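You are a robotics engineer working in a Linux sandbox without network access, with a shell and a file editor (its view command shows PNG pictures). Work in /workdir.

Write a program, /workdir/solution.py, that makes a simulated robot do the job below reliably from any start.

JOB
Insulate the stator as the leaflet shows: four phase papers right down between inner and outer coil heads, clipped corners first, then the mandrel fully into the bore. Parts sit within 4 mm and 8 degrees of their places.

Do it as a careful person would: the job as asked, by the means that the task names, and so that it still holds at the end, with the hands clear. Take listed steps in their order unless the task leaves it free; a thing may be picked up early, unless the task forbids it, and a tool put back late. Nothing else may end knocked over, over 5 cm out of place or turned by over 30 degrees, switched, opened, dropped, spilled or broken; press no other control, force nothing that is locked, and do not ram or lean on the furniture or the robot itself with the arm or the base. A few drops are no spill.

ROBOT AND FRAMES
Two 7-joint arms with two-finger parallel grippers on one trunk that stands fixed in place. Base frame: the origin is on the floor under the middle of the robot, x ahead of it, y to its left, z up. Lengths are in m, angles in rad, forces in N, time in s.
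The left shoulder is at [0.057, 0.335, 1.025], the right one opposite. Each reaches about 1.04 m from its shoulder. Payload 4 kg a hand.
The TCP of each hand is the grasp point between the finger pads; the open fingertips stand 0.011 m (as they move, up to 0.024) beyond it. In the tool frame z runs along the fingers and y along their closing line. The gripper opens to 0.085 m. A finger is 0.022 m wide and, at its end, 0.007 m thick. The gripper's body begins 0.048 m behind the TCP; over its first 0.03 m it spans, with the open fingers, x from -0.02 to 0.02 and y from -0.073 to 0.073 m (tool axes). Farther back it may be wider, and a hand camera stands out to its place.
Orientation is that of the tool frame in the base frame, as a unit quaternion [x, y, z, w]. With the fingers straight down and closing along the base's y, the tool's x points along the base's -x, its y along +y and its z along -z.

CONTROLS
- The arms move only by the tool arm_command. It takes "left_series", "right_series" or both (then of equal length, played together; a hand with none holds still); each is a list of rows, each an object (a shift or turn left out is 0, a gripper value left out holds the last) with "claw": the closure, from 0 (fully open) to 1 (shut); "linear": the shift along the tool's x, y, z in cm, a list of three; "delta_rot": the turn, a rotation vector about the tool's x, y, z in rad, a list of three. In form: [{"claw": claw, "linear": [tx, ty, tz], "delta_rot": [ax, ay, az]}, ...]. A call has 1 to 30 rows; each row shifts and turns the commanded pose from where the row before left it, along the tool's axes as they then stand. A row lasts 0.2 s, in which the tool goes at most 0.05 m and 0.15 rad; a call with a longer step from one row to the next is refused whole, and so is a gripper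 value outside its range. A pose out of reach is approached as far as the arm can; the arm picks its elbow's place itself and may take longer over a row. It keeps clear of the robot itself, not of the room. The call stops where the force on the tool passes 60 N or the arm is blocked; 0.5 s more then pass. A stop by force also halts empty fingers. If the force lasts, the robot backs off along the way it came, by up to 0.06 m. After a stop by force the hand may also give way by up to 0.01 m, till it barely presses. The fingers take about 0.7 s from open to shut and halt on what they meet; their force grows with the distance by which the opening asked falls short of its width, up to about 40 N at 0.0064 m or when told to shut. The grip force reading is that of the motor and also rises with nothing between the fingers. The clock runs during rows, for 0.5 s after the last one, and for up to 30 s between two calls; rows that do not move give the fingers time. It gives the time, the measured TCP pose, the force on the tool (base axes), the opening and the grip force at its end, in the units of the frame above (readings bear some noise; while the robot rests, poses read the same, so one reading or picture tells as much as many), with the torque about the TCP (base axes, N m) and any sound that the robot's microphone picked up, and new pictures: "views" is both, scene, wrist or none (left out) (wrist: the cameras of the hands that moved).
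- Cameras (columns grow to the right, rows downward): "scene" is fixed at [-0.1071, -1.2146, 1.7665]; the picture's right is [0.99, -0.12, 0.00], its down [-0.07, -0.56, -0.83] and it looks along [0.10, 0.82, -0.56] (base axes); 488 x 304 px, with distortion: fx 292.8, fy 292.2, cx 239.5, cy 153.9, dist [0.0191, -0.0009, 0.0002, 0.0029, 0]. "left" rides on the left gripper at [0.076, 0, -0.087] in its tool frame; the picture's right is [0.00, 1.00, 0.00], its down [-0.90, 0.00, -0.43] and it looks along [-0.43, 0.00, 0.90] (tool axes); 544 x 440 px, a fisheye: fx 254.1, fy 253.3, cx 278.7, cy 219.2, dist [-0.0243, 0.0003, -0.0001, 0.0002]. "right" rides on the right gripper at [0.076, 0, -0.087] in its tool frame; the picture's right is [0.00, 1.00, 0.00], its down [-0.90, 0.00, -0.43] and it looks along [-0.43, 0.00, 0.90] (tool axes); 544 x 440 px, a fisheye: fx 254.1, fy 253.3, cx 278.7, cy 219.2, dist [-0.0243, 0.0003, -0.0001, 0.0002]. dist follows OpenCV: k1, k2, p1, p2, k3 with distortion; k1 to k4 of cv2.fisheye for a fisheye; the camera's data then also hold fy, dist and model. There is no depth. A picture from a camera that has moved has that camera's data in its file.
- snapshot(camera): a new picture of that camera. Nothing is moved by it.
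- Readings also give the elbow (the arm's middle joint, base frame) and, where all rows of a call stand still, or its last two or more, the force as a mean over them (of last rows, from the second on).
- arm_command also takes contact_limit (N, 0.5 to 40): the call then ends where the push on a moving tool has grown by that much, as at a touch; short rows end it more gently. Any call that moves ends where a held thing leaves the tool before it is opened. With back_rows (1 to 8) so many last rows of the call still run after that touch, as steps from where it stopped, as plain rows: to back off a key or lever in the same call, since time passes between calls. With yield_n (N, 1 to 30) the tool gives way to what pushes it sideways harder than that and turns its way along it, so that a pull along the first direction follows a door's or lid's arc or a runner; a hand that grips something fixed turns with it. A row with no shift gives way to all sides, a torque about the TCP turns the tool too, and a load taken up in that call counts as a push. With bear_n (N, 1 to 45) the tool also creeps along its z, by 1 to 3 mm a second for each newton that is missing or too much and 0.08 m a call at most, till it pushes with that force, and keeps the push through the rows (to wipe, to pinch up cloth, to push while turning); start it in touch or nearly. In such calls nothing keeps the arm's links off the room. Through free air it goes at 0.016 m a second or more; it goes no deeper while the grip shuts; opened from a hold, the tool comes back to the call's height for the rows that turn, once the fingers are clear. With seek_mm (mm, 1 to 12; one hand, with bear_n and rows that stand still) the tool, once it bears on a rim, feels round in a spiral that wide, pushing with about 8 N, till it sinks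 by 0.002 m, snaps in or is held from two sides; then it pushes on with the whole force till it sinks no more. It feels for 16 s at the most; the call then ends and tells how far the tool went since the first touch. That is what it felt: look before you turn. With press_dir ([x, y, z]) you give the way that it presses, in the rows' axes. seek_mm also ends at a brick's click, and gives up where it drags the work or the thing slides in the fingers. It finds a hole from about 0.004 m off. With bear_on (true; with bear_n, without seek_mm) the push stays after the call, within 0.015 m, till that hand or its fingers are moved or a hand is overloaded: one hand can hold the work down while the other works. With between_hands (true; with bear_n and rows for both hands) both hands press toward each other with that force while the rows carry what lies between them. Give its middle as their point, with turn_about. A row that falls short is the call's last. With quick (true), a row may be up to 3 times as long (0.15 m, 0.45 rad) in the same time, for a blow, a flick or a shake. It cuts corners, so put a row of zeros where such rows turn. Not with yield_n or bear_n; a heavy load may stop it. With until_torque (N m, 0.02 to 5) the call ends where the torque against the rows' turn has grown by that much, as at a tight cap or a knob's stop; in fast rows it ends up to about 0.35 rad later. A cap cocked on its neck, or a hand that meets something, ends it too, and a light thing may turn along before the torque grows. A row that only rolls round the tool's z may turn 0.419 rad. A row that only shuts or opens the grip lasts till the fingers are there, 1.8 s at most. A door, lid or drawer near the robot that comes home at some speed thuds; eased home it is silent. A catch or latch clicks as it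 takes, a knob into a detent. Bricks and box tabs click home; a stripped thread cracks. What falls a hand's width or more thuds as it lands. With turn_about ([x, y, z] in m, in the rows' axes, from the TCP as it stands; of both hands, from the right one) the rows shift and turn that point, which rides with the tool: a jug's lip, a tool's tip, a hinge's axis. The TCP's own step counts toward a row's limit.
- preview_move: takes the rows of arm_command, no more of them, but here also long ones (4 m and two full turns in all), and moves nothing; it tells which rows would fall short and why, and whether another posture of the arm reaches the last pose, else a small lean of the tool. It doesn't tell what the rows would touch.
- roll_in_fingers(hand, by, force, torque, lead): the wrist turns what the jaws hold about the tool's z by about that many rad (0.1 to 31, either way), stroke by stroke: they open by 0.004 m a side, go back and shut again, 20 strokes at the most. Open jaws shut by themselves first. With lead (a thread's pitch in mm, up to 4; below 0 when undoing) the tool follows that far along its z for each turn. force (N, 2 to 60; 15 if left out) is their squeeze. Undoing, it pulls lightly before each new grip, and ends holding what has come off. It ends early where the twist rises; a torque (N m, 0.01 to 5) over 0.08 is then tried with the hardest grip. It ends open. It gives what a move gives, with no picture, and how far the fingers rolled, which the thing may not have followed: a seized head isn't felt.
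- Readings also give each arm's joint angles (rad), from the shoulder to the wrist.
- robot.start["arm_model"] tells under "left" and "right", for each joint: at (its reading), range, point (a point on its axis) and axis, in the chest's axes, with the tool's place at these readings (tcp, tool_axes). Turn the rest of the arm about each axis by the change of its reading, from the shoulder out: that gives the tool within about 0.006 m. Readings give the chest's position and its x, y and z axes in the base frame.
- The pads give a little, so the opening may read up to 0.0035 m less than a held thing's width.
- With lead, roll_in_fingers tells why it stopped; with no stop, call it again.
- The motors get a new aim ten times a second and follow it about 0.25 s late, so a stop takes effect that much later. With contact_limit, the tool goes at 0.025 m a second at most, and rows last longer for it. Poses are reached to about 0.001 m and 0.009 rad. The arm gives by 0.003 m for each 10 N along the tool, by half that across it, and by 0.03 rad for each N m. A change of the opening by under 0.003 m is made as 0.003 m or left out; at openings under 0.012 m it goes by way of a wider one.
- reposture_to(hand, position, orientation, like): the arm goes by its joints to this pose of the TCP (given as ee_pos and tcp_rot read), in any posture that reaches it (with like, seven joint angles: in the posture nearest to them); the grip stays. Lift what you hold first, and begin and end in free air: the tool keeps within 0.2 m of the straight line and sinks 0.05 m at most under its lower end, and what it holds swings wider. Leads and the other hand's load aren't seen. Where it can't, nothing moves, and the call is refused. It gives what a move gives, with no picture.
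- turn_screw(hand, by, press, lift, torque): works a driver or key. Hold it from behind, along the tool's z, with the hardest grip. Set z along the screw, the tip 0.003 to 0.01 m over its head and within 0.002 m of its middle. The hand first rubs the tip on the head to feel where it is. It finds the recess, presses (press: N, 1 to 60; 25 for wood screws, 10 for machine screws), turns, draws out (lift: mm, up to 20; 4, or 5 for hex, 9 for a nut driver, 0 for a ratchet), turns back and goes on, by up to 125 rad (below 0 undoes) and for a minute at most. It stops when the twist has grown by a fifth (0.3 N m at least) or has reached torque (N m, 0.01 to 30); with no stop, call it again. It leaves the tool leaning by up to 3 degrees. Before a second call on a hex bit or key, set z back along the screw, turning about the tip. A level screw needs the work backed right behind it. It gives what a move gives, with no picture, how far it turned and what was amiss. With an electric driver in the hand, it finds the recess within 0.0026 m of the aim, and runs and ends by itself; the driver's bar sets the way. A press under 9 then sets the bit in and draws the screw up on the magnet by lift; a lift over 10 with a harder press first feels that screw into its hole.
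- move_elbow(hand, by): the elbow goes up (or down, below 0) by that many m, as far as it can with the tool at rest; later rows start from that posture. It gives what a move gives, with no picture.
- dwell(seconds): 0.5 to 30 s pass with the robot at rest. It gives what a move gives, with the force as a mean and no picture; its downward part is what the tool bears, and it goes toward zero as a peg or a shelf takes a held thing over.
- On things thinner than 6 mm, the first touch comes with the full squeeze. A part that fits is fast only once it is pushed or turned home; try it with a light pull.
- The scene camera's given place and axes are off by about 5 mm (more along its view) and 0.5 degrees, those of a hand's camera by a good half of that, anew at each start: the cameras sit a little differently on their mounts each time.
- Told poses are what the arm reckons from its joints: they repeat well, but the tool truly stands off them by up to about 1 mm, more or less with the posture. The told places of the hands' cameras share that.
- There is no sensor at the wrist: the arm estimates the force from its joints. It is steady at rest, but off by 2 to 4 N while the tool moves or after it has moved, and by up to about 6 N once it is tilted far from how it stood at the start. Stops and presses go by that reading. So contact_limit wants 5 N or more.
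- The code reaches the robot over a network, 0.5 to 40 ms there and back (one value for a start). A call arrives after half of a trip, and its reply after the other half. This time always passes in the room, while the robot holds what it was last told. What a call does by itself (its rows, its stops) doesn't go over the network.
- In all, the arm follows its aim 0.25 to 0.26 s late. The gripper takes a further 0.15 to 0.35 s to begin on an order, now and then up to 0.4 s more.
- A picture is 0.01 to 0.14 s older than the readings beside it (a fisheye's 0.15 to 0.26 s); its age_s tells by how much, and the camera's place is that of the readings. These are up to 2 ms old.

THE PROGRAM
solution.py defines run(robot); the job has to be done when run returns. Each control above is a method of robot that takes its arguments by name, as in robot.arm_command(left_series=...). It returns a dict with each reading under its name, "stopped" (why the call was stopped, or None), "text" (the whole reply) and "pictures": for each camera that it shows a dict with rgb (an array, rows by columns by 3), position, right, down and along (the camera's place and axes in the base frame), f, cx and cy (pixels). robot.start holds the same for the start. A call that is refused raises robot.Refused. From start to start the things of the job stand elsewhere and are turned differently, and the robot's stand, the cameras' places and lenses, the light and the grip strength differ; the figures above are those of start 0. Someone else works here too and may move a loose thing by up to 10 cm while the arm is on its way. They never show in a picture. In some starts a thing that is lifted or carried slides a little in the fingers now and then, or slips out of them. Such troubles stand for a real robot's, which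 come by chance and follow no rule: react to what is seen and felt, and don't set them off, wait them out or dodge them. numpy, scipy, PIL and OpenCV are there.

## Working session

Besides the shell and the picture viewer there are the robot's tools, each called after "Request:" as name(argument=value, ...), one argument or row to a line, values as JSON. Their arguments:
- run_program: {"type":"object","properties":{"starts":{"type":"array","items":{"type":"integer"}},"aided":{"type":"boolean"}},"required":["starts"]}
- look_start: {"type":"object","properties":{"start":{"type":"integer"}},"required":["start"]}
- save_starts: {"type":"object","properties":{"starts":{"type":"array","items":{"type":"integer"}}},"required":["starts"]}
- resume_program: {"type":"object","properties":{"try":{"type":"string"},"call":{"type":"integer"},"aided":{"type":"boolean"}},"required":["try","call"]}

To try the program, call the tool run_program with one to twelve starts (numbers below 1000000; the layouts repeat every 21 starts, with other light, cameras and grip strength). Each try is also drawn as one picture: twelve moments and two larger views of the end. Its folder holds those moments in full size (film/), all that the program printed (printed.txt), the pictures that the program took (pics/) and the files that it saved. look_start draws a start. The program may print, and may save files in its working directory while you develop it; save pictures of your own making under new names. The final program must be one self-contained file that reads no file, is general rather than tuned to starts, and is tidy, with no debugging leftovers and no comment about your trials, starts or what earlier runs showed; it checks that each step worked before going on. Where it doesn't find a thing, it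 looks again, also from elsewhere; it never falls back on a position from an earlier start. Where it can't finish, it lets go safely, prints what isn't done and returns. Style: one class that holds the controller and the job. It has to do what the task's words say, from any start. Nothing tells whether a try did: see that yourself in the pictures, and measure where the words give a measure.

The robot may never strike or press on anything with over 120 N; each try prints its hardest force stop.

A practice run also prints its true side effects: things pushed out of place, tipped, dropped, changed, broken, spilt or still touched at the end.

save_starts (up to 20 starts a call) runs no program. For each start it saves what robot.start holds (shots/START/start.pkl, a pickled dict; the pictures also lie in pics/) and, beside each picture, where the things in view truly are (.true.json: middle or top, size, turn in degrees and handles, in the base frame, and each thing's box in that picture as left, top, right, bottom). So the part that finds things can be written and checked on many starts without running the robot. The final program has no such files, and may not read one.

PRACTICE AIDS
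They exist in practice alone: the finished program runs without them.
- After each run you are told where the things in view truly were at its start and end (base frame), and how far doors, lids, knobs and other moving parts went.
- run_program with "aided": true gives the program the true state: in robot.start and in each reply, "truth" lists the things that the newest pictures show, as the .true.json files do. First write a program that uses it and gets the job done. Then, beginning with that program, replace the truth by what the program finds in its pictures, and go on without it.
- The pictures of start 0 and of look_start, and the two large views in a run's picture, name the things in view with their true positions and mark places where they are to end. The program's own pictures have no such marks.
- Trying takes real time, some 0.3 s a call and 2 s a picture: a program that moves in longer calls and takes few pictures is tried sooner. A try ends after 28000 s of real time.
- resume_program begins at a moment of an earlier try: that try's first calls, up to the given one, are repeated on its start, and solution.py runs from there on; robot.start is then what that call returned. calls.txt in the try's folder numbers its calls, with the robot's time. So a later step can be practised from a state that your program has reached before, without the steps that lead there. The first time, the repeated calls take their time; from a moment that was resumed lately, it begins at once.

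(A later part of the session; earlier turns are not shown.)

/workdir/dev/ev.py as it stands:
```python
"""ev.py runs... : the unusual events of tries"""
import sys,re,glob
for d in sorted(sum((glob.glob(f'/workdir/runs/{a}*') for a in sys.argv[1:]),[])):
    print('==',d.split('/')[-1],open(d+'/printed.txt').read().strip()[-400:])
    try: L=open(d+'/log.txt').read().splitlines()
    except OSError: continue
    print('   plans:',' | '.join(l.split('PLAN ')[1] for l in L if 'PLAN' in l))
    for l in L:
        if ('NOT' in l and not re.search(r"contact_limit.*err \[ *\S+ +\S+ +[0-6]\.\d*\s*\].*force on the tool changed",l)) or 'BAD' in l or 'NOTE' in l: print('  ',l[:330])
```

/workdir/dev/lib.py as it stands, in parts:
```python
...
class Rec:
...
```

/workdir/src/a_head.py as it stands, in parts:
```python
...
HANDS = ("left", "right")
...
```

```bash
cd /workdir && ls runs | tail -30; python3 dev/ev.py 013
```

```text
003_start3
004_start0
005_start0
006_start0
007_start0
008_start0
009_start0
010_start0
011_start0
012_start1
012_start13
012_start15
012_start2
012_start3
012_start7
013_start10
013_start11
013_start12
013_start14
013_start16
013_start17
013_start4
013_start5
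013_start6
013_start7
013_start8
013_start9
== 013_start10 Stopped: a paper was lost. Not done: left, mandrel.
END stator [ 0.6709 -0.0701 -0.0018] todo ['left', 'mandrel'] time 138.2 calls 78
   plans: far left 1 lean 30 at 32 | right left 0 lean 25 at -30 | near left 0 lean 25 at -30 | left left 0 lean 25 at 30
    76  132.9 play left 27  NOT [ 0.646 -0.026  0.931] err [  4.  196.3  11.3] 1.913 [-0.3, -0.8, 0.7] 0.0 [0.64 1.08 1.21] [-0.2  0.9 -0.6  1.1  0.1  1.2  1.4] stopped in row 5 (left hand): the held thing left the tool; the commanded pose is now the measured one
== 013_start11 Stopped: the paper does not go into the right gap. Not done: right, near, left, mandrel.
END stator [ 0.7181  0.0808 -0.001 ] todo ['right', 'near', 'left', 'mandrel'] time 126.8 calls 113
   plans: far left 2 lean 30 at 32 | right left 0 lean 20 at -27
     9   22.4 play left 15  NOT [0.645 0.02  0.955] err [-4.6 54.1  4.7] 0.61 [1.2, -0.5, 2.4] 0.0852 [0.66 1.32 1.53] [ 3.1 -1.1  1.7  1.3  1.4  1.6 -1.3] 
    45   78.8 play left 25  NOT [0.695 0.036 0.93 ] err [-15.3  21.3  28.9] 0.209 [-0.3, 3.0, 1.0] 0.0016 [0.62 0.88 0.16] [ 3.1 -1.1  1.6  1.1  1.4  1.5 -0.9] 
    48   80.9 play left 9  NOT [0.695 0.036 0.928] err [-13.4  20.6  28.7] 0.204 [-1.2, 1.3, 2.8] 0.0016 [0.63 0.94 0.14] [ 3.1 -1.1  1.7  1.1  1.4  1.5 -0.9] 
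    51   82.9 play left 8  NOT [0.695 0.037 0.929] err [-11.2  19.   24.1] 0.192 [0.0, 2.0, 1.3] 0.0016 [0.63 0.93 0.14] [ 3.1 -1.1  1.7  1.1  1.4  1.5 -0.9] 
    54   85.1 play left 7  NOT [0.695 0.036 0.93 ] err [-7.9 15.6 16.7] 0.146 [0.7, 0.1, -0.3] 0.0016 [0.63 0.94 0.13] [ 3.1 -1.1  1.7  1.1  1.4  1.4 -0.8] 
    55   87.8 play left 26 {'contact_limit': 6} NOT [0.695 0.036 0.899] err [-4.6 11.4 29.7] 0.094 [-0.7, 0.6, 2.5] 0.0016 [0.62 0.86 0.13] [ 3.1 -1.2  1.6  1.2  1.5  1.5 -0.8] 
    56   88.5 play left 3  NOT [0.695 0.036 0.93 ] err [-3.7 11.7 -1.2] 0.096 [0.0, -0.1, 2.1] 0.0016 [0.63 0.94 0.13] [ 3.1 -1.2  1.6  1.2  1.5  1.5 -0.8] 
    59   90.6 play left 3  NOT [0.695 0.037 0.93 ] err [-2.3  9.1 -1.2] 0.064 [0.2, 1.1, 1.6] 0.0016 [0.63 0.92 0.12] [ 3.1 -1.2  1.7  1.1  1.4  1.4 -0.8] 
    62   92.4 play left 3  NOT [0.696 0.036 0.931] err [-3.2  9.3 -2.8] 0.051 [-0.3, 0.7, 0.5] 0.0016 [0.64 0.98 0.14] [ 3.1 -1.2  1.6  1.1  1.4  1.4 -0.8] 
    65   94.2 play left 3  NOT [0.695 0.036 0.932] err [-3.1  9.5 -3.1] 0.054 [-0.3, 0.7, 0.7] 0.0016 [0.64 0.98 0.13] [ 3.1 -1.2  1.6  1.1  1.4  1.4 -0.8] 
    66   95.3 play left 15 {'contact_limit': 6} NOT [0.695 0.036 0.901] err [-1.9 10.7 24.3] 0.053 [0.3, 1.4, -0.4] 0.0016 [0.63 0.91 0.14] [ 3.1 -1.2  1.6  1.1  1.5  1.5 -0.8] 
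    67   96.0 play left 3  NOT [0.695 0.036 0.932] err [-0.9 10.9 -5.4] 0.054 [-0.2, 2.0, 0.4] 0.0016 [0.64 0.98 0.13] [ 3.1 -1.2  1.6  1.1  1.5  1.5 -0.8] 
    70   97.9 play left 3  NOT [0.695 0.035 0.932] err [-0.5 12.7 -5.2] 0.058 [-0.6, 2.8, 1.1] 0.0016 [0.63 0.97 0.14] [ 3.1 -1.2  1.6  1.1  1.5  1.5 -0.8] 
    73   99.7 play left 3  NOT [0.695 0.035 0.932] err [-0.8 12.5 -4.8] 0.059 [-1.6, 2.0, 2.3] 0.0016 [0.64 0.98 0.14] [ 3.1 -1.2  1.6  1.1  1.4  1.4 -0.8] 
    76  101.5 play left 3  NOT [0.695 0.035 0.932] err [-0.6 12.3 -5. ] 0.06 [-1.8, 2.0, 2.3] 0.0016 [0.64 0.97 0.14] [ 3.1 -1.2  1.6  1.1  1.4  1.4 -0.8] 
    77  103.0 play left 15 {'contact_limit': 6} NOT [0.695 0.035 0.901] err [ 0.6 12.6 21.1] 0.055 [0.4, 1.9, 0.5] 0.0016 [0.63 0.89 0.14] [ 3.1 -1.2  1.7  1.1  1.4  1.4 -0.8] 
    78  103.7 play left 4  NOT [0.695 0.035 0.932] err [ 1.4 13.1 -9. ] 0.055 [0.8, 2.6, 0.4] 0.0016 [0.64 0.97 0.14] [ 3.1 -1.2  1.7  1.1  1.4  1.4 -0.8] 
    81  105.6 play left 3  NOT [0.695 0.038 0.931] err [ 1.3  9.6 -7. ] 0.058 [1.1, 0.9, 0.7] 0.0016 [0.63 0.96 0.13] [ 3.1 -1.2  1.7  1.1  1.4  1.4 -0.8] 
    84  107.4 play left 3  NOT [0.695 0.038 0.931] err [ 2.4 10.  -6.7] 0.058 [1.0, 0.9, -0.1] 0.0016 [0.63 0.96 0.13] [ 3.1 -1.2  1.7  1.1  1.4  1.4 -0.8] 
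    87  109.2 play left 3  NOT [0.695 0.038 0.93 ] err [ 2.3 10.8 -5.4] 0.059 [0.7, 0.5, 1.0] 0.0016 [0.63 0.95 0.13] [ 3.1 -1.2  1.7  1.1  1.4  1.4 -0.8] 
    88  110.3 play left 14 {'contact_limit': 6} NOT [0.695 0.038 0.899] err [ 2.9 10.5 23.3] 0.055 [-0.2, 0.8, 0.0] 0.0016 [0.62 0.87 0.14] [ 3.1 -1.2  1.7  1.1  1.4  1.4 -0.7] 
    89  111.0 play left 3  NOT [0.695 0.038 0.93 ] err [ 2.9 10.6 -8.1] 0.048 [-1.2, 0.4, 1.4] 0.0016 [0.63 0.95 0.13] [ 3.1 -1.2  1.6  1.1  1.4  1.4 -0.7] 
    92  112.8 play left 4  NOT [0.695 0.034 0.931] err [ 2.6 15.2 -6.8] 0.048 [-1.1, -0.4, -0.3] 0.0016 [0.63 0.96 0.14] [ 3.1 -1.2  1.7  1.1  1.4  1.4 -0.7] 
    95  114.9 play left 4  NOT [0.695 0.033 0.929] err [ 1.9 13.4 -4.8] 0.04 [0.7, 2.8, 0.0] 0.0016 [0.63 0.94 0.14] [ 3.1 -1.2  1.6  1.1  1.5  1.5 -0.7] 
    98  116.7 play left 3  NOT [0.695 0.034 0.928] err [ 1.4 13.2 -3.6] 0.03 [-0.7, 3.1, 0.4] 0.0016 [0.63 0.95 0.15] [ 3.1 -1.2  1.6  1.1  1.5  1.4 -0.7] 
    99  117.8 play left 16 {'contact_limit': 6} NOT [0.695 0.034 0.897] err [ 1.9 13.5 24.4] 0.029 [-0.4, 1.3, -0.4] 0.0016 [0.62 0.87 0.15] [ 3.1 -1.2  1.7  1.1  1.4  1.4 -0.7] 
   100  118.5 play left 4  NOT [0.695 0.034 0.928] err [ 2.8 13.7 -5.4] 0.035 [-0.8, 1.1, 1.0] 0.0016 [0.63 0.95 0.15] [ 3.1 -1.2  1.7  1.1  1.4  1.4 -0.7] 
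   103  120.4 play left 3  NOT [0.695 0.04  0.929] err [ 2.7  7.3 -5.2] 0.04 [0.1, 1.9, 1.9] 0.0016 [0.63 0.93 0.13] [ 3.1 -1.2  1.7  1.1  1.4  1.4 -0.7] 
   106  122.2 play left 2  NOT [0.695 0.04  0.929] err [ 2.5  7.4 -4.7] 0.043 [0.3, 0.0, 1.2] 0.0016 [0.63 0.93 0.13] [ 3.1 -1.2  1.7  1.1  1.4  1.4 -0.7] 
   109  124.1 play left 2  NOT [0.695 0.04  0.93 ] err [ 2.5  8.2 -4.9] 0.034 [-2.0, 1.4, 2.6] 0.0016 [0.63 0.94 0.13] [ 3.1 -1.2  1.7  1.1  1.4  1.4 -0.7] 
   110  125.4 play left 14 {'contact_limit': 6} NOT [0.695 0.04  0.899] err [ 2.6  7.8 20.8] 0.035 [-1.2, 2.0, -0.6] 0.0016 [0.62 0.86 0.14] [ 3.1 -1.2  1.6  1.1  1.5  1.5 -0.7] 
   111  126.1 play left 3  NOT [0.695 0.04  0.93 ] err [ 3.3  8.  -9.1] 0.032 [-0.4, 1.7, -0.1] 0.0016 [0.63 0.94 0.13] [ 3.1 -1.2  1.6  1.1  1.5  1.5 -0.7] 
   112  126.8 play left 19  NOT [0.344 0.447 1.125] err [ 353.9 -398.5 -196.9] 0.802 [-1.3, 1.1, 0.8] 0.0016 [0.51 1.53 0.  ] [ 3.1 -1.2  1.6  1.1  1.5  1.5 -0.7] 
== 013_start12 Stopped: the paper does not go into the far gap. Not done: far, right, near, left, mandrel.
END stator [ 0.6707 -0.0223 -0.0064] todo ['far', 'right', 'near', 'left', 'mandrel'] time 98.9 calls 94
   plans: far left 3 lean 25 at 30
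     9   21.3 play left 15  NOT [ 0.59  -0.072  0.955] err [ 5.  81.7  6.7] 0.943 [1.0, -1.3, -0.6] 0.0851 [0.66 1.33 1.52] [ 3.1 -1.1  1.6  1.4  1.3  1.4 -1. ] 
    25   43.3 play left 17  NOT [0.715 0.003 0.931] err [ 0.5  8.6 29.7] 0.02 [0.3, -0.5, -1.9] 0.0016 [ 0.67  1.11 -1.07] [ 3.1 -1.2  1.6  0.8  1.1  1.4  0.5] 
    28   45.2 play left 8  NOT [0.715 0.001 0.927] err [-0.7 10.  32.3] 0.089 [1.2, -1.4, -1.5] 0.0016 [ 0.68  1.21 -1.  ] [ 3.1 -1.2  1.6  0.8  1.1  1.4  0.5] 
    31   47.0 play left 7  NOT [0.715 0.001 0.926] err [-0.8  9.9 30.5] 0.091 [0.0, -1.6, 0.5] 0.0016 [ 0.68  1.21 -0.99] [ 3.1 -1.2  1.6  0.8  1.1  1.4  0.5] 
    34   48.9 play left 7  NOT [0.715 0.    0.925] err [-0.7 11.4 30.8] 0.109 [-0.7, -1.1, 1.1] 0.0016 [ 0.69  1.22 -0.98] [ 3.1 -1.2  1.6  0.8  1.1  1.4  0.5] 
    36   52.1 play left 32 {'contact_limit': 6} NOT [0.715 0.    0.894] err [ 2.2 12.8 48.4] 0.101 [1.5, -0.2, 0.9] 0.0016 [ 0.68  1.14 -1.01] [ 3.1 -1.3  1.6  0.9  1.2  1.4  0.4] 
    37   52.8 play left 5  NOT [0.715 0.    0.925] err [ 2.5 13.6 16.9] 0.099 [1.5, 0.2, 0.7] 0.0016 [ 0.69  1.22 -0.98] [ 3.1 -1.2  1.6  0.9  1.1  1.4  0.4] 
    40   54.6 play left 5  NOT [0.715 0.    0.924] err [ 2.7 13.8 17.7] 0.11 [1.6, 0.1, 1.1] 0.0016 [ 0.69  1.22 -0.97] [ 3.1 -1.2  1.6  0.9  1.1  1.4  0.4] 
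    43   56.5 play left 5  NOT [0.715 0.    0.924] err [ 1.8 13.4 16.7] 0.114 [-0.3, 0.1, 0.6] 0.0016 [ 0.68  1.2  -0.96] [ 3.1 -1.2  1.6  0.9  1.1  1.4  0.4] 
    46   58.4 play left 5  NOT [ 0.715 -0.     0.922] err [ 1.9 13.9 18.5] 0.131 [-0.9, 0.4, 0.4] 0.0016 [ 0.69  1.21 -0.96] [ 3.1 -1.2  1.6  0.9  1.1  1.4  0.4] 
    47   63.3 play left 26 {'contact_limit': 6} NOT [ 0.715 -0.     0.891] err [ 6.7 20.2 30.1] 0.106 [2.2, -0.6, 0.2] 0.0016 [ 0.68  1.13 -0.97] [ 3.1 -1.2  1.7  0.9  1.1  1.3  0.4] 
    48   64.0 play left 5  NOT [ 0.715 -0.     0.922] err [ 6.2 19.8 -1.2] 0.106 [3.1, -0.3, 0.3] 0.0016 [ 0.69  1.21 -0.96] [ 3.1 -1.3  1.7  0.9  1.2  1.3  0.4] 
    51   65.8 play left 5  NOT [ 0.715 -0.     0.921] err [ 5.7 19.3 -0.4] 0.101 [-0.9, 0.8, 1.0] 0.0016 [ 0.68  1.2  -0.93] [ 3.1 -1.3  1.6  0.9  1.2  1.4  0.4] 
    54   67.7 play left 5  NOT [ 0.715 -0.     0.92 ] err [ 6.1 19.4  0.9] 0.115 [-0.9, 0.6, 0.9] 0.0016 [ 0.68  1.19 -0.91] [ 3.1 -1.3  1.6  0.9  1.2  1.4  0.4] 
    57   69.5 play left 5  NOT [ 0.715 -0.     0.921] err [ 6.6 20.1 -1. ] 0.111 [0.0, 1.1, -0.6] 0.0016 [ 0.68  1.2  -0.89] [ 3.1 -1.3  1.6  0.9  1.2  1.4  0.4] 
    58   71.9 play left 19 {'contact_limit': 6} NOT [ 0.715 -0.     0.89 ] err [ 7.2 21.3 28.5] 0.112 [0.1, -0.2, 1.0] 0.0016 [ 0.68  1.12 -0.91] [ 3.1 -1.3  1.6  0.9  1.2  1.4  0.4] stopped in row 9 (left hand): the force on the tool changed by as much as was asked; the commanded pose now lies on the row's line, as far along as th
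    59   72.6 play left 5  NOT [ 0.715 -0.     0.921] err [ 7.  20.2 -2.3] 0.112 [0.4, 0.2, 0.7] 0.0016 [ 0.68  1.2  -0.89] [ 3.1 -1.3  1.6  0.9  1.2  1.3  0.4] 
    62   74.5 play left 5  NOT [ 0.712 -0.     0.922] err [ 9.6 20.1 -2.9] 0.109 [0.4, 0.1, 0.5] 0.0016 [ 0.68  1.18 -0.9 ] [ 3.1 -1.3  1.6  0.9  1.2  1.3  0.4] 
    65   76.3 play left 5  NOT [0.712 0.    0.92 ] err [ 8.8 20.1 -0.9] 0.104 [1.2, -0.2, 0.3] 0.0016 [ 0.68  1.17 -0.91] [ 3.1 -1.3  1.6  0.9  1.2  1.4  0.4] 
    68   78.1 play left 5  NOT [ 0.712 -0.     0.922] err [ 9.  20.1 -2.6] 0.104 [1.4, -0.5, 0.0] 0.0016 [ 0.68  1.17 -0.9 ] [ 3.1 -1.3  1.6  0.9  1.2  1.4  0.4] 
    69   80.2 play left 18 {'contact_limit': 6} NOT [ 0.712 -0.     0.891] err [ 9.5 21.1 27.8] 0.107 [0.0, -1.3, 2.6] 0.0016 [ 0.67  1.09 -0.92] [ 3.1 -1.3  1.6  0.9  1.3  1.4  0.4] stopped in row 8 (left hand): the force on the tool changed by as much as was asked; the commanded pose now lies on the row's line, as far along as th
    70   80.9 play left 5  NOT [ 0.712 -0.     0.922] err [ 9.6 19.2 -3.2] 0.1 [0.5, 1.0, 1.3] 0.0016 [ 0.68  1.17 -0.9 ] [ 3.1 -1.3  1.6  0.9  1.2  1.4  0.4] 
    73   82.8 play left 5  NOT [ 0.716 -0.     0.923] err [ 5.2 19.6 -3.8] 0.101 [0.3, 1.7, 0.9] 0.0016 [ 0.68  1.19 -0.91] [ 3.1 -1.3  1.6  0.9  1.2  1.4  0.4] 
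    76   84.7 play left 5  NOT [ 0.716 -0.001  0.923] err [ 5.2 19.6 -3.6] 0.1 [0.5, 2.0, 1.1] 0.0016 [ 0.68  1.19 -0.91] [ 3.1 -1.3  1.6  0.9  1.2  1.4  0.4] 
    79   86.6 play left 5  NOT [ 0.716 -0.001  0.924] err [ 5.1 19.9 -5.1] 0.096 [0.6, 1.9, 1.0] 0.0016 [ 0.68  1.19 -0.91] [ 3.1 -1.3  1.6  0.9  1.2  1.4  0.4] 
    80   90.1 play left 17 {'contact_limit': 6} NOT [ 0.716 -0.001  0.893] err [ 8.  24.9 19.7] 0.103 [1.2, -1.4, 0.5] 0.0016 [ 0.68  1.11 -0.93] [ 3.1 -1.3  1.6  0.9  1.3  1.4  0.3] stopped in row 15 (left hand): the force on the tool changed by as much as was asked; the commanded pose now lies on the row's line, as far along as t
    81   90.8 play left 6  NOT [ 0.716 -0.001  0.924] err [  7.9  24.8 -11.8] 0.103 [1.7, -1.0, 0.3] 0.0016 [ 0.68  1.19 -0.91] [ 3.1 -1.3  1.6  0.9  1.3  1.4  0.3] 
    84   92.9 play left 6  NOT [0.709 0.003 0.922] err [10.2 18.9 -8.3] 0.066 [0.4, 0.3, 1.4] 0.0016 [ 0.67  1.14 -0.91] [ 3.1 -1.3  1.6  0.9  1.3  1.4  0.3] 
    87   94.7 play left 5  NOT [0.709 0.003 0.923] err [10.6 18.9 -9. ] 0.06 [0.6, 0.2, 2.0] 0.0016 [ 0.67  1.14 -0.9 ] [ 3.1 -1.3  1.6  0.9  1.3  1.4  0.3] 
    90   96.6 play left 5  NOT [0.709 0.003 0.924] err [ 10.8  18.6 -10.3] 0.055 [0.4, 0.1, 1.9] 0.0016 [ 0.67  1.14 -0.89] [ 3.1 -1.3  1.6  0.9  1.3  1.4  0.3] 
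    91   97.5 play left 15 {'contact_limit': 6} NOT [0.709 0.003 0.893] err [10.9 18.9 20.6] 0.057 [0.3, 0.3, 3.3] 0.0016 [ 0.67  1.07 -0.91] [ 3.1 -1.3  1.6  0.9  1.3  1.4  0.3] 
    92   98.2 play left 5  NOT [0.709 0.003 0.924] err [ 10.8  18.9 -10.4] 0.057 [0.5, 0.5, 3.6] 0.0016 [ 0.67  1.14 -0.89] [ 3.1 -1.3  1.6  0.9  1.3  1.4  0.3] 
    93   98.9 play left 20  NOT [0.344 0.446 1.125] err [ 375.9 -423.6 -203.9] 1.621 [1.8, -0.2, 1.3] 0.0016 [0.51 1.53 0.  ] [ 3.1 -1.3  1.6  0.9  1.3  1.4  0.3] 
== 013_start14 END stator [ 0.6203 -0.0691  0.0028] todo [] time 206.7 calls 124
   plans: far left 3 lean 20 at 27 | right left 0 lean 20 at -27 | near left 0 lean 20 at -27 | left left 0 lean 15 at 25 | mandrel right lean 5
== 013_start16 Stopped: a paper was lost. Not done: far, right, near, left, mandrel.
END stator [ 0.7206 -0.1208 -0.001 ] todo ['far', 'right', 'near', 'left', 'mandrel'] time 71.8 calls 36
   plans: far left 3 lean 45 at 40
    34   67.7 play left 15  NOT [ 0.761 -0.088  0.929] err [-91.6 149.4  30.7] 0.335 [1.7, -0.4, -2.9] 0.0 [ 0.67  0.82 -1.26] [-0.2  0.7 -0.7  1.7  0.1  0.2  0.5] stopped in row 6 (left hand): the held thing left the tool; the commanded pose is now the measured one
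== 013_start17 END stator [0.7206 0.0799 0.0024] todo [] time 220.4 calls 124
   plans: far left 1 lean 30 at 32 | right left 0 lean 25 at -30 | near left 0 lean 20 at -27 | left left 0 lean 25 at 30 | mandrel left lean 20
== 013_start4 END stator [ 0.7208  0.0288 -0.0012] todo [] time 216.3 calls 124
   plans: far left 2 lean 35 at 35 | right left 0 lean 20 at -27 | near left 0 lean 25 at -30 | left left 0 lean 25 at 30 | mandrel right lean 25
== 013_start5 END stator [0.6703 0.03   0.0001] todo [] time 223.9 calls 126
   plans: far left 0 lean 25 at 30 | right left 0 lean 20 at -27 | near left 0 lean 25 at -30 | left left 0 lean 25 at 30 | mandrel left lean 15
== 013_start6 Stopped: a paper was lost. Not done: left, mandrel.
END stator [ 0.6704  0.0298 -0.0007] todo ['left', 'mandrel'] time 140.6 calls 82
   plans: far left 2 lean 25 at 30 | right left 0 lean 10 at -22 | near left 1 lean 5 at -20 | left left 0 lean 15 at 25
    80  137.1 play left 21  NOT [0.65  0.075 0.93 ] err [-25.5 111.8  29.7] 0.996 [-1.4, 1.4, 0.7] 0.0 [0.62 1.08 0.9 ] [ 0.1  0.6 -0.2  1.4 -0.   1.   0.5] stopped in row 10 (left hand): the held thing left the tool; the commanded pose is now the measured one
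== 013_start7 END stator [ 0.6697 -0.1199  0.0016] todo [] time 203.2 calls 121
   plans: far right 0 lean 25 at -30 | right right 0 lean 25 at -30 | near right 0 lean 20 at 27 | left right 0 lean 20 at 27 | mandrel right lean 5
    48   85.5 play right 16 {'contact_limit': 6} NOT [ 0.645 -0.164  0.893] err [ 0.3 -0.   8.5] 0.007 [-2.1, -4.9, 2.1] 0.0015 [ 0.54  0.69 -1.03] [ 0.3  0.6 -0.1  1.5  0.5  0.7 -1.1] stopped in row 13 (right hand): the force on the tool changed by as much as was asked; the commanded pose now lies on the row's line, as far along a
== 013_start8 Stopped: a paper was lost. Not done: near, left, mandrel.
END stator [0.6698 0.0289 0.0009] todo ['near', 'left', 'mandrel'] time 113.3 calls 64
   plans: far left 2 lean 25 at 30 | right left 1 lean 20 at -27 | near left 0 lean 25 at -30
    62  109.7 play left 37  NOT [0.626 0.054 0.931] err [-43.9  81.6  29.7] 2.047 [-0.6, 1.2, -0.3] 0.0 [ 0.66  1.36 -1.75] [ 0.7  0.7  0.5  1.2 -0.2  1.3 -0.3] stopped in row 17 (left hand): the held thing left the tool; the commanded pose is now the measured one
== 013_start9 END stator [ 0.6704 -0.1204  0.0012] todo [] time 238.3 calls 150
   plans: far right 0 lean 25 at -30 | right right 0 lean 20 at -27 | near right 0 lean 25 at 30 | left right 0 lean 20 at 27 | left right 0 lean 20 at 27 | mandrel right lean 10 | mandrel right lean 15
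    86  140.5 play right 6  NOT [0.598 0.061 0.831] err [-0.5  0.6  0.3] 0.007 [0.3, 2.5, 0.8] 0.0 [ 0.68  1.31 -1.78] [ 0.8  1.1  0.2  0.8  0.2  1.3 -1.7] stopped in row 6 (right hand): the held thing left the tool; the commanded pose is now the measured one
```

```bash
cd /workdir && cat > dev/j.py <<'E'
"""j.py run [n]: joints per call"""
exec(open('/workdir/dev/lib.py').read())
R=Rec(sys.argv[1]); a=int(sys.argv[2]); b=int(sys.argv[3])
for i,(n,kw,r) in enumerate(R.log):
    if a<=i<=b and n in('start','arm_command','reposture_to','move_elbow'):
        h='left' if 'left_series' in kw or kw.get('hand')=='left' else 'right'
        for h in (HANDS if n=='start' else [h]):
            print(i,n[:5],h,len(kw.get(h+'_series',[])),np.round(r[h+'_ee_pos'],3),np.round(r[h+'_joint angles'],2),'elbow',np.round(r[h+'_elbow'],2))
if a==0:
    m=R.log[0][2]['arm_model']
    for h in HANDS: print(h,m[h])
E
python3 dev/j.py 013_start11 0 16; python3 dev/j.py 013_start12 0 16 | head -12;  python3 dev/j.py 013_start17 0 16 | head -12
```

```text
0 start left 0 [0.451 0.303 1.076] [ 2.24 -0.65  1.48  1.57  0.65  1.63  2.4 ] elbow [0.22 0.52 1.36]
0 start right 0 [ 0.449 -0.102  1.114] [ 0.27  0.36 -0.41  1.23  0.14  1.58  2.49] elbow [ 0.2  -0.3   1.42]
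1 arm_c right 30 [ 0.358 -0.402  1.123] [-0.12 -0.02  0.12  1.64  0.    1.53  0.38] elbow [ 0.05 -0.33  1.45]
2 arm_c right 7 [ 0.342 -0.455  1.124] [-0.22 -0.02  0.2   1.62  0.    1.54  0.02] elbow [ 0.05 -0.33  1.45]
3 arm_c left 20 [0.698 0.151 0.964] [ 2.9  -1.02  2.13  0.86  0.5   1.39  1.06] elbow [0.41 0.4  1.25]
6 arm_c left 15 [0.635 0.114 0.963] [ 2.99 -0.67  2.33  1.46  0.65  0.9  -0.44] elbow [0.32 0.35 1.36]
9 arm_c left 15 [0.64  0.074 0.96 ] [ 3.06 -1.08  1.66  1.28  1.41  1.57 -1.32] elbow [0.43 0.35 1.23]
12 arm_c left 10 [0.543 0.254 0.963] [ 2.44 -1.07  1.35  1.8   1.26  1.51 -1.02] elbow [0.35 0.56 1.23]
15 arm_c left 2 [0.543 0.254 0.963] [ 2.44 -1.07  1.35  1.8   1.26  1.51 -1.03] elbow [0.35 0.56 1.23]
16 arm_c left 17 [0.643 0.271 0.841] [ 2.34 -1.61  1.29  1.62  1.47  1.34  0.24] elbow [0.36 0.62 1.01]
left {'at': [2.24048, -0.65031, 1.47934, 1.56713, 0.64752, 1.62979, 2.39965], 'range': [[-3.05433, 3.05433], [-2.19911, 2.19911], [-3.05433, 3.05433], [0.03491, 2.53073], [-3.05433, 3.05433], [-2.04204, 2.04204], [-3.05433, 3.05433]], 'point': [[0.06, 0.33, -0.1284], [0.0642, 0.3267, 0.0], [0.1483, 0.4226, 0.1674], [0.2238, 0.5189, 0.3387], [0.3738, 0.3749, 0.3547], [0.4517, 0.3035, 0.3608], [0.4514, 0.3033, 0.1934]], 'axis': [[0.0, 0.0, -1.0], [0.7841, -0.6207, 0.0], [0.3758, 0.4747, 0.7959], [0.5635, 0.5647, -0.603], [0.7371, -0.6733, 0.0582], [0.6745, 0.7383, -0.0009], [-0.0012, -0.0001, -1.0]], 'slides': [False, False, False, False, False, False, False], 'tcp': [0.4513, 0.3033, 0.0513], 'tool_axes': [[-1.0, -0.0017, 0.0012], [-0.0017, 1.0, -0.0001], [-0.0012, -0.0001, -1.0]]}
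right {'at': [0.26791, 0.36093, -0.40771, 1.22679, 0.1405, 1.58144, 2.49024], 'range': [[-3.05433, 3.05433], [-2.19911, 2.19911], [-3.05433, 3.05433], [0.03491, 2.53073], [-3.05433, 3.05433], [-2.04204, 2.04204], [-3.05433, 3.05433]], 'point': [[0.06, -0.33, -0.1284], [0.0614, -0.3352, 0.0], [0.1348, -0.3217, 0.1968], [0.2026, -0.297, 0.3945], [0.3646, -0.1657, 0.3976], [0.4488, -0.1014, 0.3987], [0.4486, -0.1013, 0.2313]], 'axis': [[0.0, 0.0, 1.0], [-0.2647, 0.9643, 0.0], [-0.3406, -0.0935, -0.9356], [-0.6008, 0.787, 0.1401], [-0.7957, -0.6056, -0.0104], [-0.6056, 0.7958, 0.0], [0.0002, 0.0001, 1.0]], 'slides': [False, False, False, False, False, False, False], 'tcp': [0.4486, -0.1013, 0.0892], 'tool_axes': [[-1.0, 0.0009, 0.0002], [0.0009, 1.0, -0.0001], [-0.0002, -0.0001, -1.0]]}
0 start left 0 [0.467 0.278 1.037] [ 2.35 -0.71  1.54  1.62  0.71  1.55  2.31] elbow [0.26 0.51 1.35]
0 start right 0 [ 0.451 -0.091  1.039] [ 0.22  0.42 -0.5   1.41  0.2   1.37  2.42] elbow [ 0.22 -0.3   1.41]
1 arm_c right 30 [ 0.357 -0.401  1.111] [-0.18 -0.02  0.06  1.67 -0.    1.49  0.36] elbow [ 0.05 -0.33  1.45]
2 arm_c right 7 [ 0.341 -0.455  1.125] [-0.27 -0.02  0.15  1.63  0.    1.53  0.01] elbow [ 0.05 -0.33  1.44]
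3 arm_c left 19 [0.669 0.069 0.955] [ 2.96 -1.05  2.07  0.92  0.48  1.33  1.1 ] elbow [0.42 0.38 1.24]
6 arm_c left 15 [0.595 0.023 0.963] [ 3.06 -0.77  2.09  1.45  0.88  1.01 -0.59] elbow [0.35 0.34 1.33]
9 arm_c left 15 [0.595 0.009 0.962] [ 3.06 -1.06  1.62  1.4   1.33  1.42 -0.97] elbow [0.42 0.35 1.24]
12 arm_c left 10 [0.562 0.235 0.954] [ 2.46 -1.    1.46  1.84  1.29  1.34 -1.04] elbow [0.34 0.54 1.26]
15 arm_c left 2 [0.562 0.235 0.955] [ 2.46 -1.    1.46  1.84  1.29  1.34 -1.04] elbow [0.34 0.54 1.26]
16 arm_c left 13 [0.713 0.267 0.843] [ 2.48 -1.44  1.5   1.42  1.45  1.23  0.  ] elbow [0.39 0.58 1.09]
left {'at': [2.34817, -0.71087, 1.54357, 1.61827, 0.71175, 1.55038, 2.31256], 'range': [[-3.05433, 3.05433], [-2.19911, 2.19911], [-3.05433, 3.05433], [0.03491, 2.53073], [-3.05433, 3.05433], [-2.04204, 2.04204], [-3.05433, 3.05433]], 'point': [[0.06, 0.33, -0.1284], [0.0638, 0.3262, 0.0], [0.1647, 0.4196, 0.1594], [0.2575, 0.5141, 0.323], [0.3947, 0.3571, 0.3234], [0.4662, 0.2789, 0.3214], [0.4664, 0.2787, 0.154]], 'axis': [[0.0, 0.0, -1.0], [0.7127, -0.7015, 0.0], [0.4577, 0.4651, 0.7578], [0.5508, 0.5207, -0.6523], [0.6755, -0.7372, -0.0182], [0.7373, 0.6756, 0.001], [0.0023, -0.001, -1.0]], 'slides': [False, False, False, False, False, False, False], 'tcp': [0.4667, 0.2785, 0.0119], 'tool_axes': [[-1.0, 0.0, -0.0023], [0.0, 1.0, -0.001], [0.0023, -0.001, -1.0]]}
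right {'at': [0.21747, 0.41521, -0.50056, 1.4097, 0.19827, 1.36729, 2.41868], 'range': [[-3.05433, 3.05433], [-2.19911, 2.19911], [-3.05433, 3.05433], [0.03491, 2.53073], [-3.05433, 3.05433], [-2.04204, 2.04204], [-3.05433, 3.05433]], 'point': [[0.06, -0.33, -0.1284], [0.0612, -0.3352, 0.0], [0.1454, -0.3232, 0.1925], [0.2243, -0.3, 0.3862], [0.3735, -0.1602, 0.3453], [0.4512, -0.0915, 0.3238], [0.451, -0.0913, 0.1564]], 'axis': [[0.0, 0.0, 1.0], [-0.2158, 0.9764, 0.0], [-0.3939, -0.0871, -0.915], [-0.6181, 0.7619, 0.1936], [-0.7347, -0.6475, 0.2025], [-0.6611, 0.7503, 0.0007], [0.0007, -0.0003, 1.0]], 'slides': [False, False, False, False, False, False, False], 'tcp': [0.4509, -0.0912, 0.0143], 'tool_axes': [[-1.0, 0.0007, 0.0007], [0.0007, 1.0, 0.0003], [-0.0007, 0.0003, -1.0]]}
0 start left 0 [0.451 0.436 1.122] [ 0.25  0.24  0.7   1.38 -0.15  1.57 -2.71] elbow [0.16 0.31 1.43]
0 start right 0 [ 0.375 -0.025  1.092] [ 0.77  0.3   0.01  1.35 -0.    1.49  2.38] elbow [ 0.15 -0.25  1.43]
1 arm_c right 30 [ 0.349 -0.389  1.12 ] [ 0.3  -0.06  0.47  1.68  0.02  1.52  0.3 ] elbow [ 0.04 -0.34  1.45]
2 arm_c right 7 [ 0.344 -0.454  1.125] [ 0.17 -0.03  0.56  1.63  0.02  1.53 -0.01] elbow [ 0.05 -0.34  1.44]
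3 arm_c left 30 [0.614 0.266 1.013] [-0.06  0.6  -0.03  1.16 -0.27  1.37 -0.05] elbow [0.3  0.35 1.37]
4 arm_c left 17 [0.702 0.175 0.955] [-0.12  0.91 -0.43  0.89 -0.1   1.28  1.36] elbow [0.39 0.38 1.29]
7 arm_c left 15 [0.642 0.111 0.963] [ 0.37  0.57  0.03  1.41 -0.03  0.81  0.04] elbow [0.27 0.25 1.38]
10 arm_c left 15 [0.652 0.017 0.955] [ 0.87  0.92  0.51  0.86  0.03  1.31 -1.3 ] elbow [0.28 0.08 1.28]
13 arm_c left 13 [0.502 0.273 0.963] [ 0.15  0.24  0.03  1.9  -0.02  0.73  0.04] elbow [0.16 0.32 1.43]
16 arm_c left 2 [0.503 0.273 0.963] [ 0.15  0.25  0.03  1.9  -0.02  0.73  0.04] elbow [0.16 0.32 1.43]
left {'at': [0.2522, 0.24051, 0.69639, 1.3837, -0.15289, 1.57167, -2.71294], 'range': [[-3.05433, 3.05433], [-2.19911, 2.19911], [-3.05433, 3.05433], [0.03491, 2.53073], [-3.05433, 3.05433], [-2.04204, 2.04204], [-3.05433, 3.05433]], 'point': [[0.06, 0.33, -0.1284], [0.0613, 0.3352, 0.0], [0.1115, 0.3289, 0.2043], [0.1626, 0.3106, 0.4077], [0.3547, 0.3918, 0.4069], [0.4511, 0.4357, 0.407], [0.4512, 0.4357, 0.2396]], 'axis': [[0.0, 0.0, -1.0], [0.2495, 0.9684, 0.0], [0.2306, -0.0594, 0.9712], [-0.4119, 0.8984, 0.1528], [0.9091, 0.4166, 0.0011], [-0.4166, 0.9091, 0.0005], [0.0, 0.0005, -1.0]], 'slides': [False, False, False, False, False, False, False], 'tcp': [0.4512, 0.4357, 0.0975], 'tool_axes': [[-1.0, -0.001, 0.0], [-0.001, 1.0, 0.0005], [0.0, 0.0005, -1.0]]}
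right {'at': [0.77353, 0.30037, 0.0103, 1.34914, -0.00279, 1.49069, 2.37888], 'range': [[-3.05433, 3.05433], [-2.19911, 2.19911], [-3.05433, 3.05433], [0.03491, 2.53073], [-3.05433, 3.05433], [-2.04204, 2.04204], [-3.05433, 3.05433]], 'point': [[0.06, -0.33, -0.1284], [0.0638, -0.3338, 0.0], [0.1128, -0.2949, 0.201], [0.1529, -0.2468, 0.4019], [0.2986, -0.0985, 0.3855], [0.3748, -0.0254, 0.3772], [0.3749, -0.0251, 0.2097]], 'axis': [[0.0, 0.0, 1.0], [-0.6987, 0.7155, 0.0], [-0.2117, -0.2068, -0.9552], [-0.6916, 0.7223, -0.0031], [-0.7202, -0.6893, 0.0786], [-0.6914, 0.7225, -0.0002], [-0.0012, -0.0008, 1.0]], 'slides': [False, False, False, False, False, False, False], 'tcp': [0.375, -0.025, 0.0677], 'tool_axes': [[-1.0, -0.0008, -0.0012], [-0.0008, 1.0, 0.0008], [0.0012, 0.0008, -1.0]]}
```

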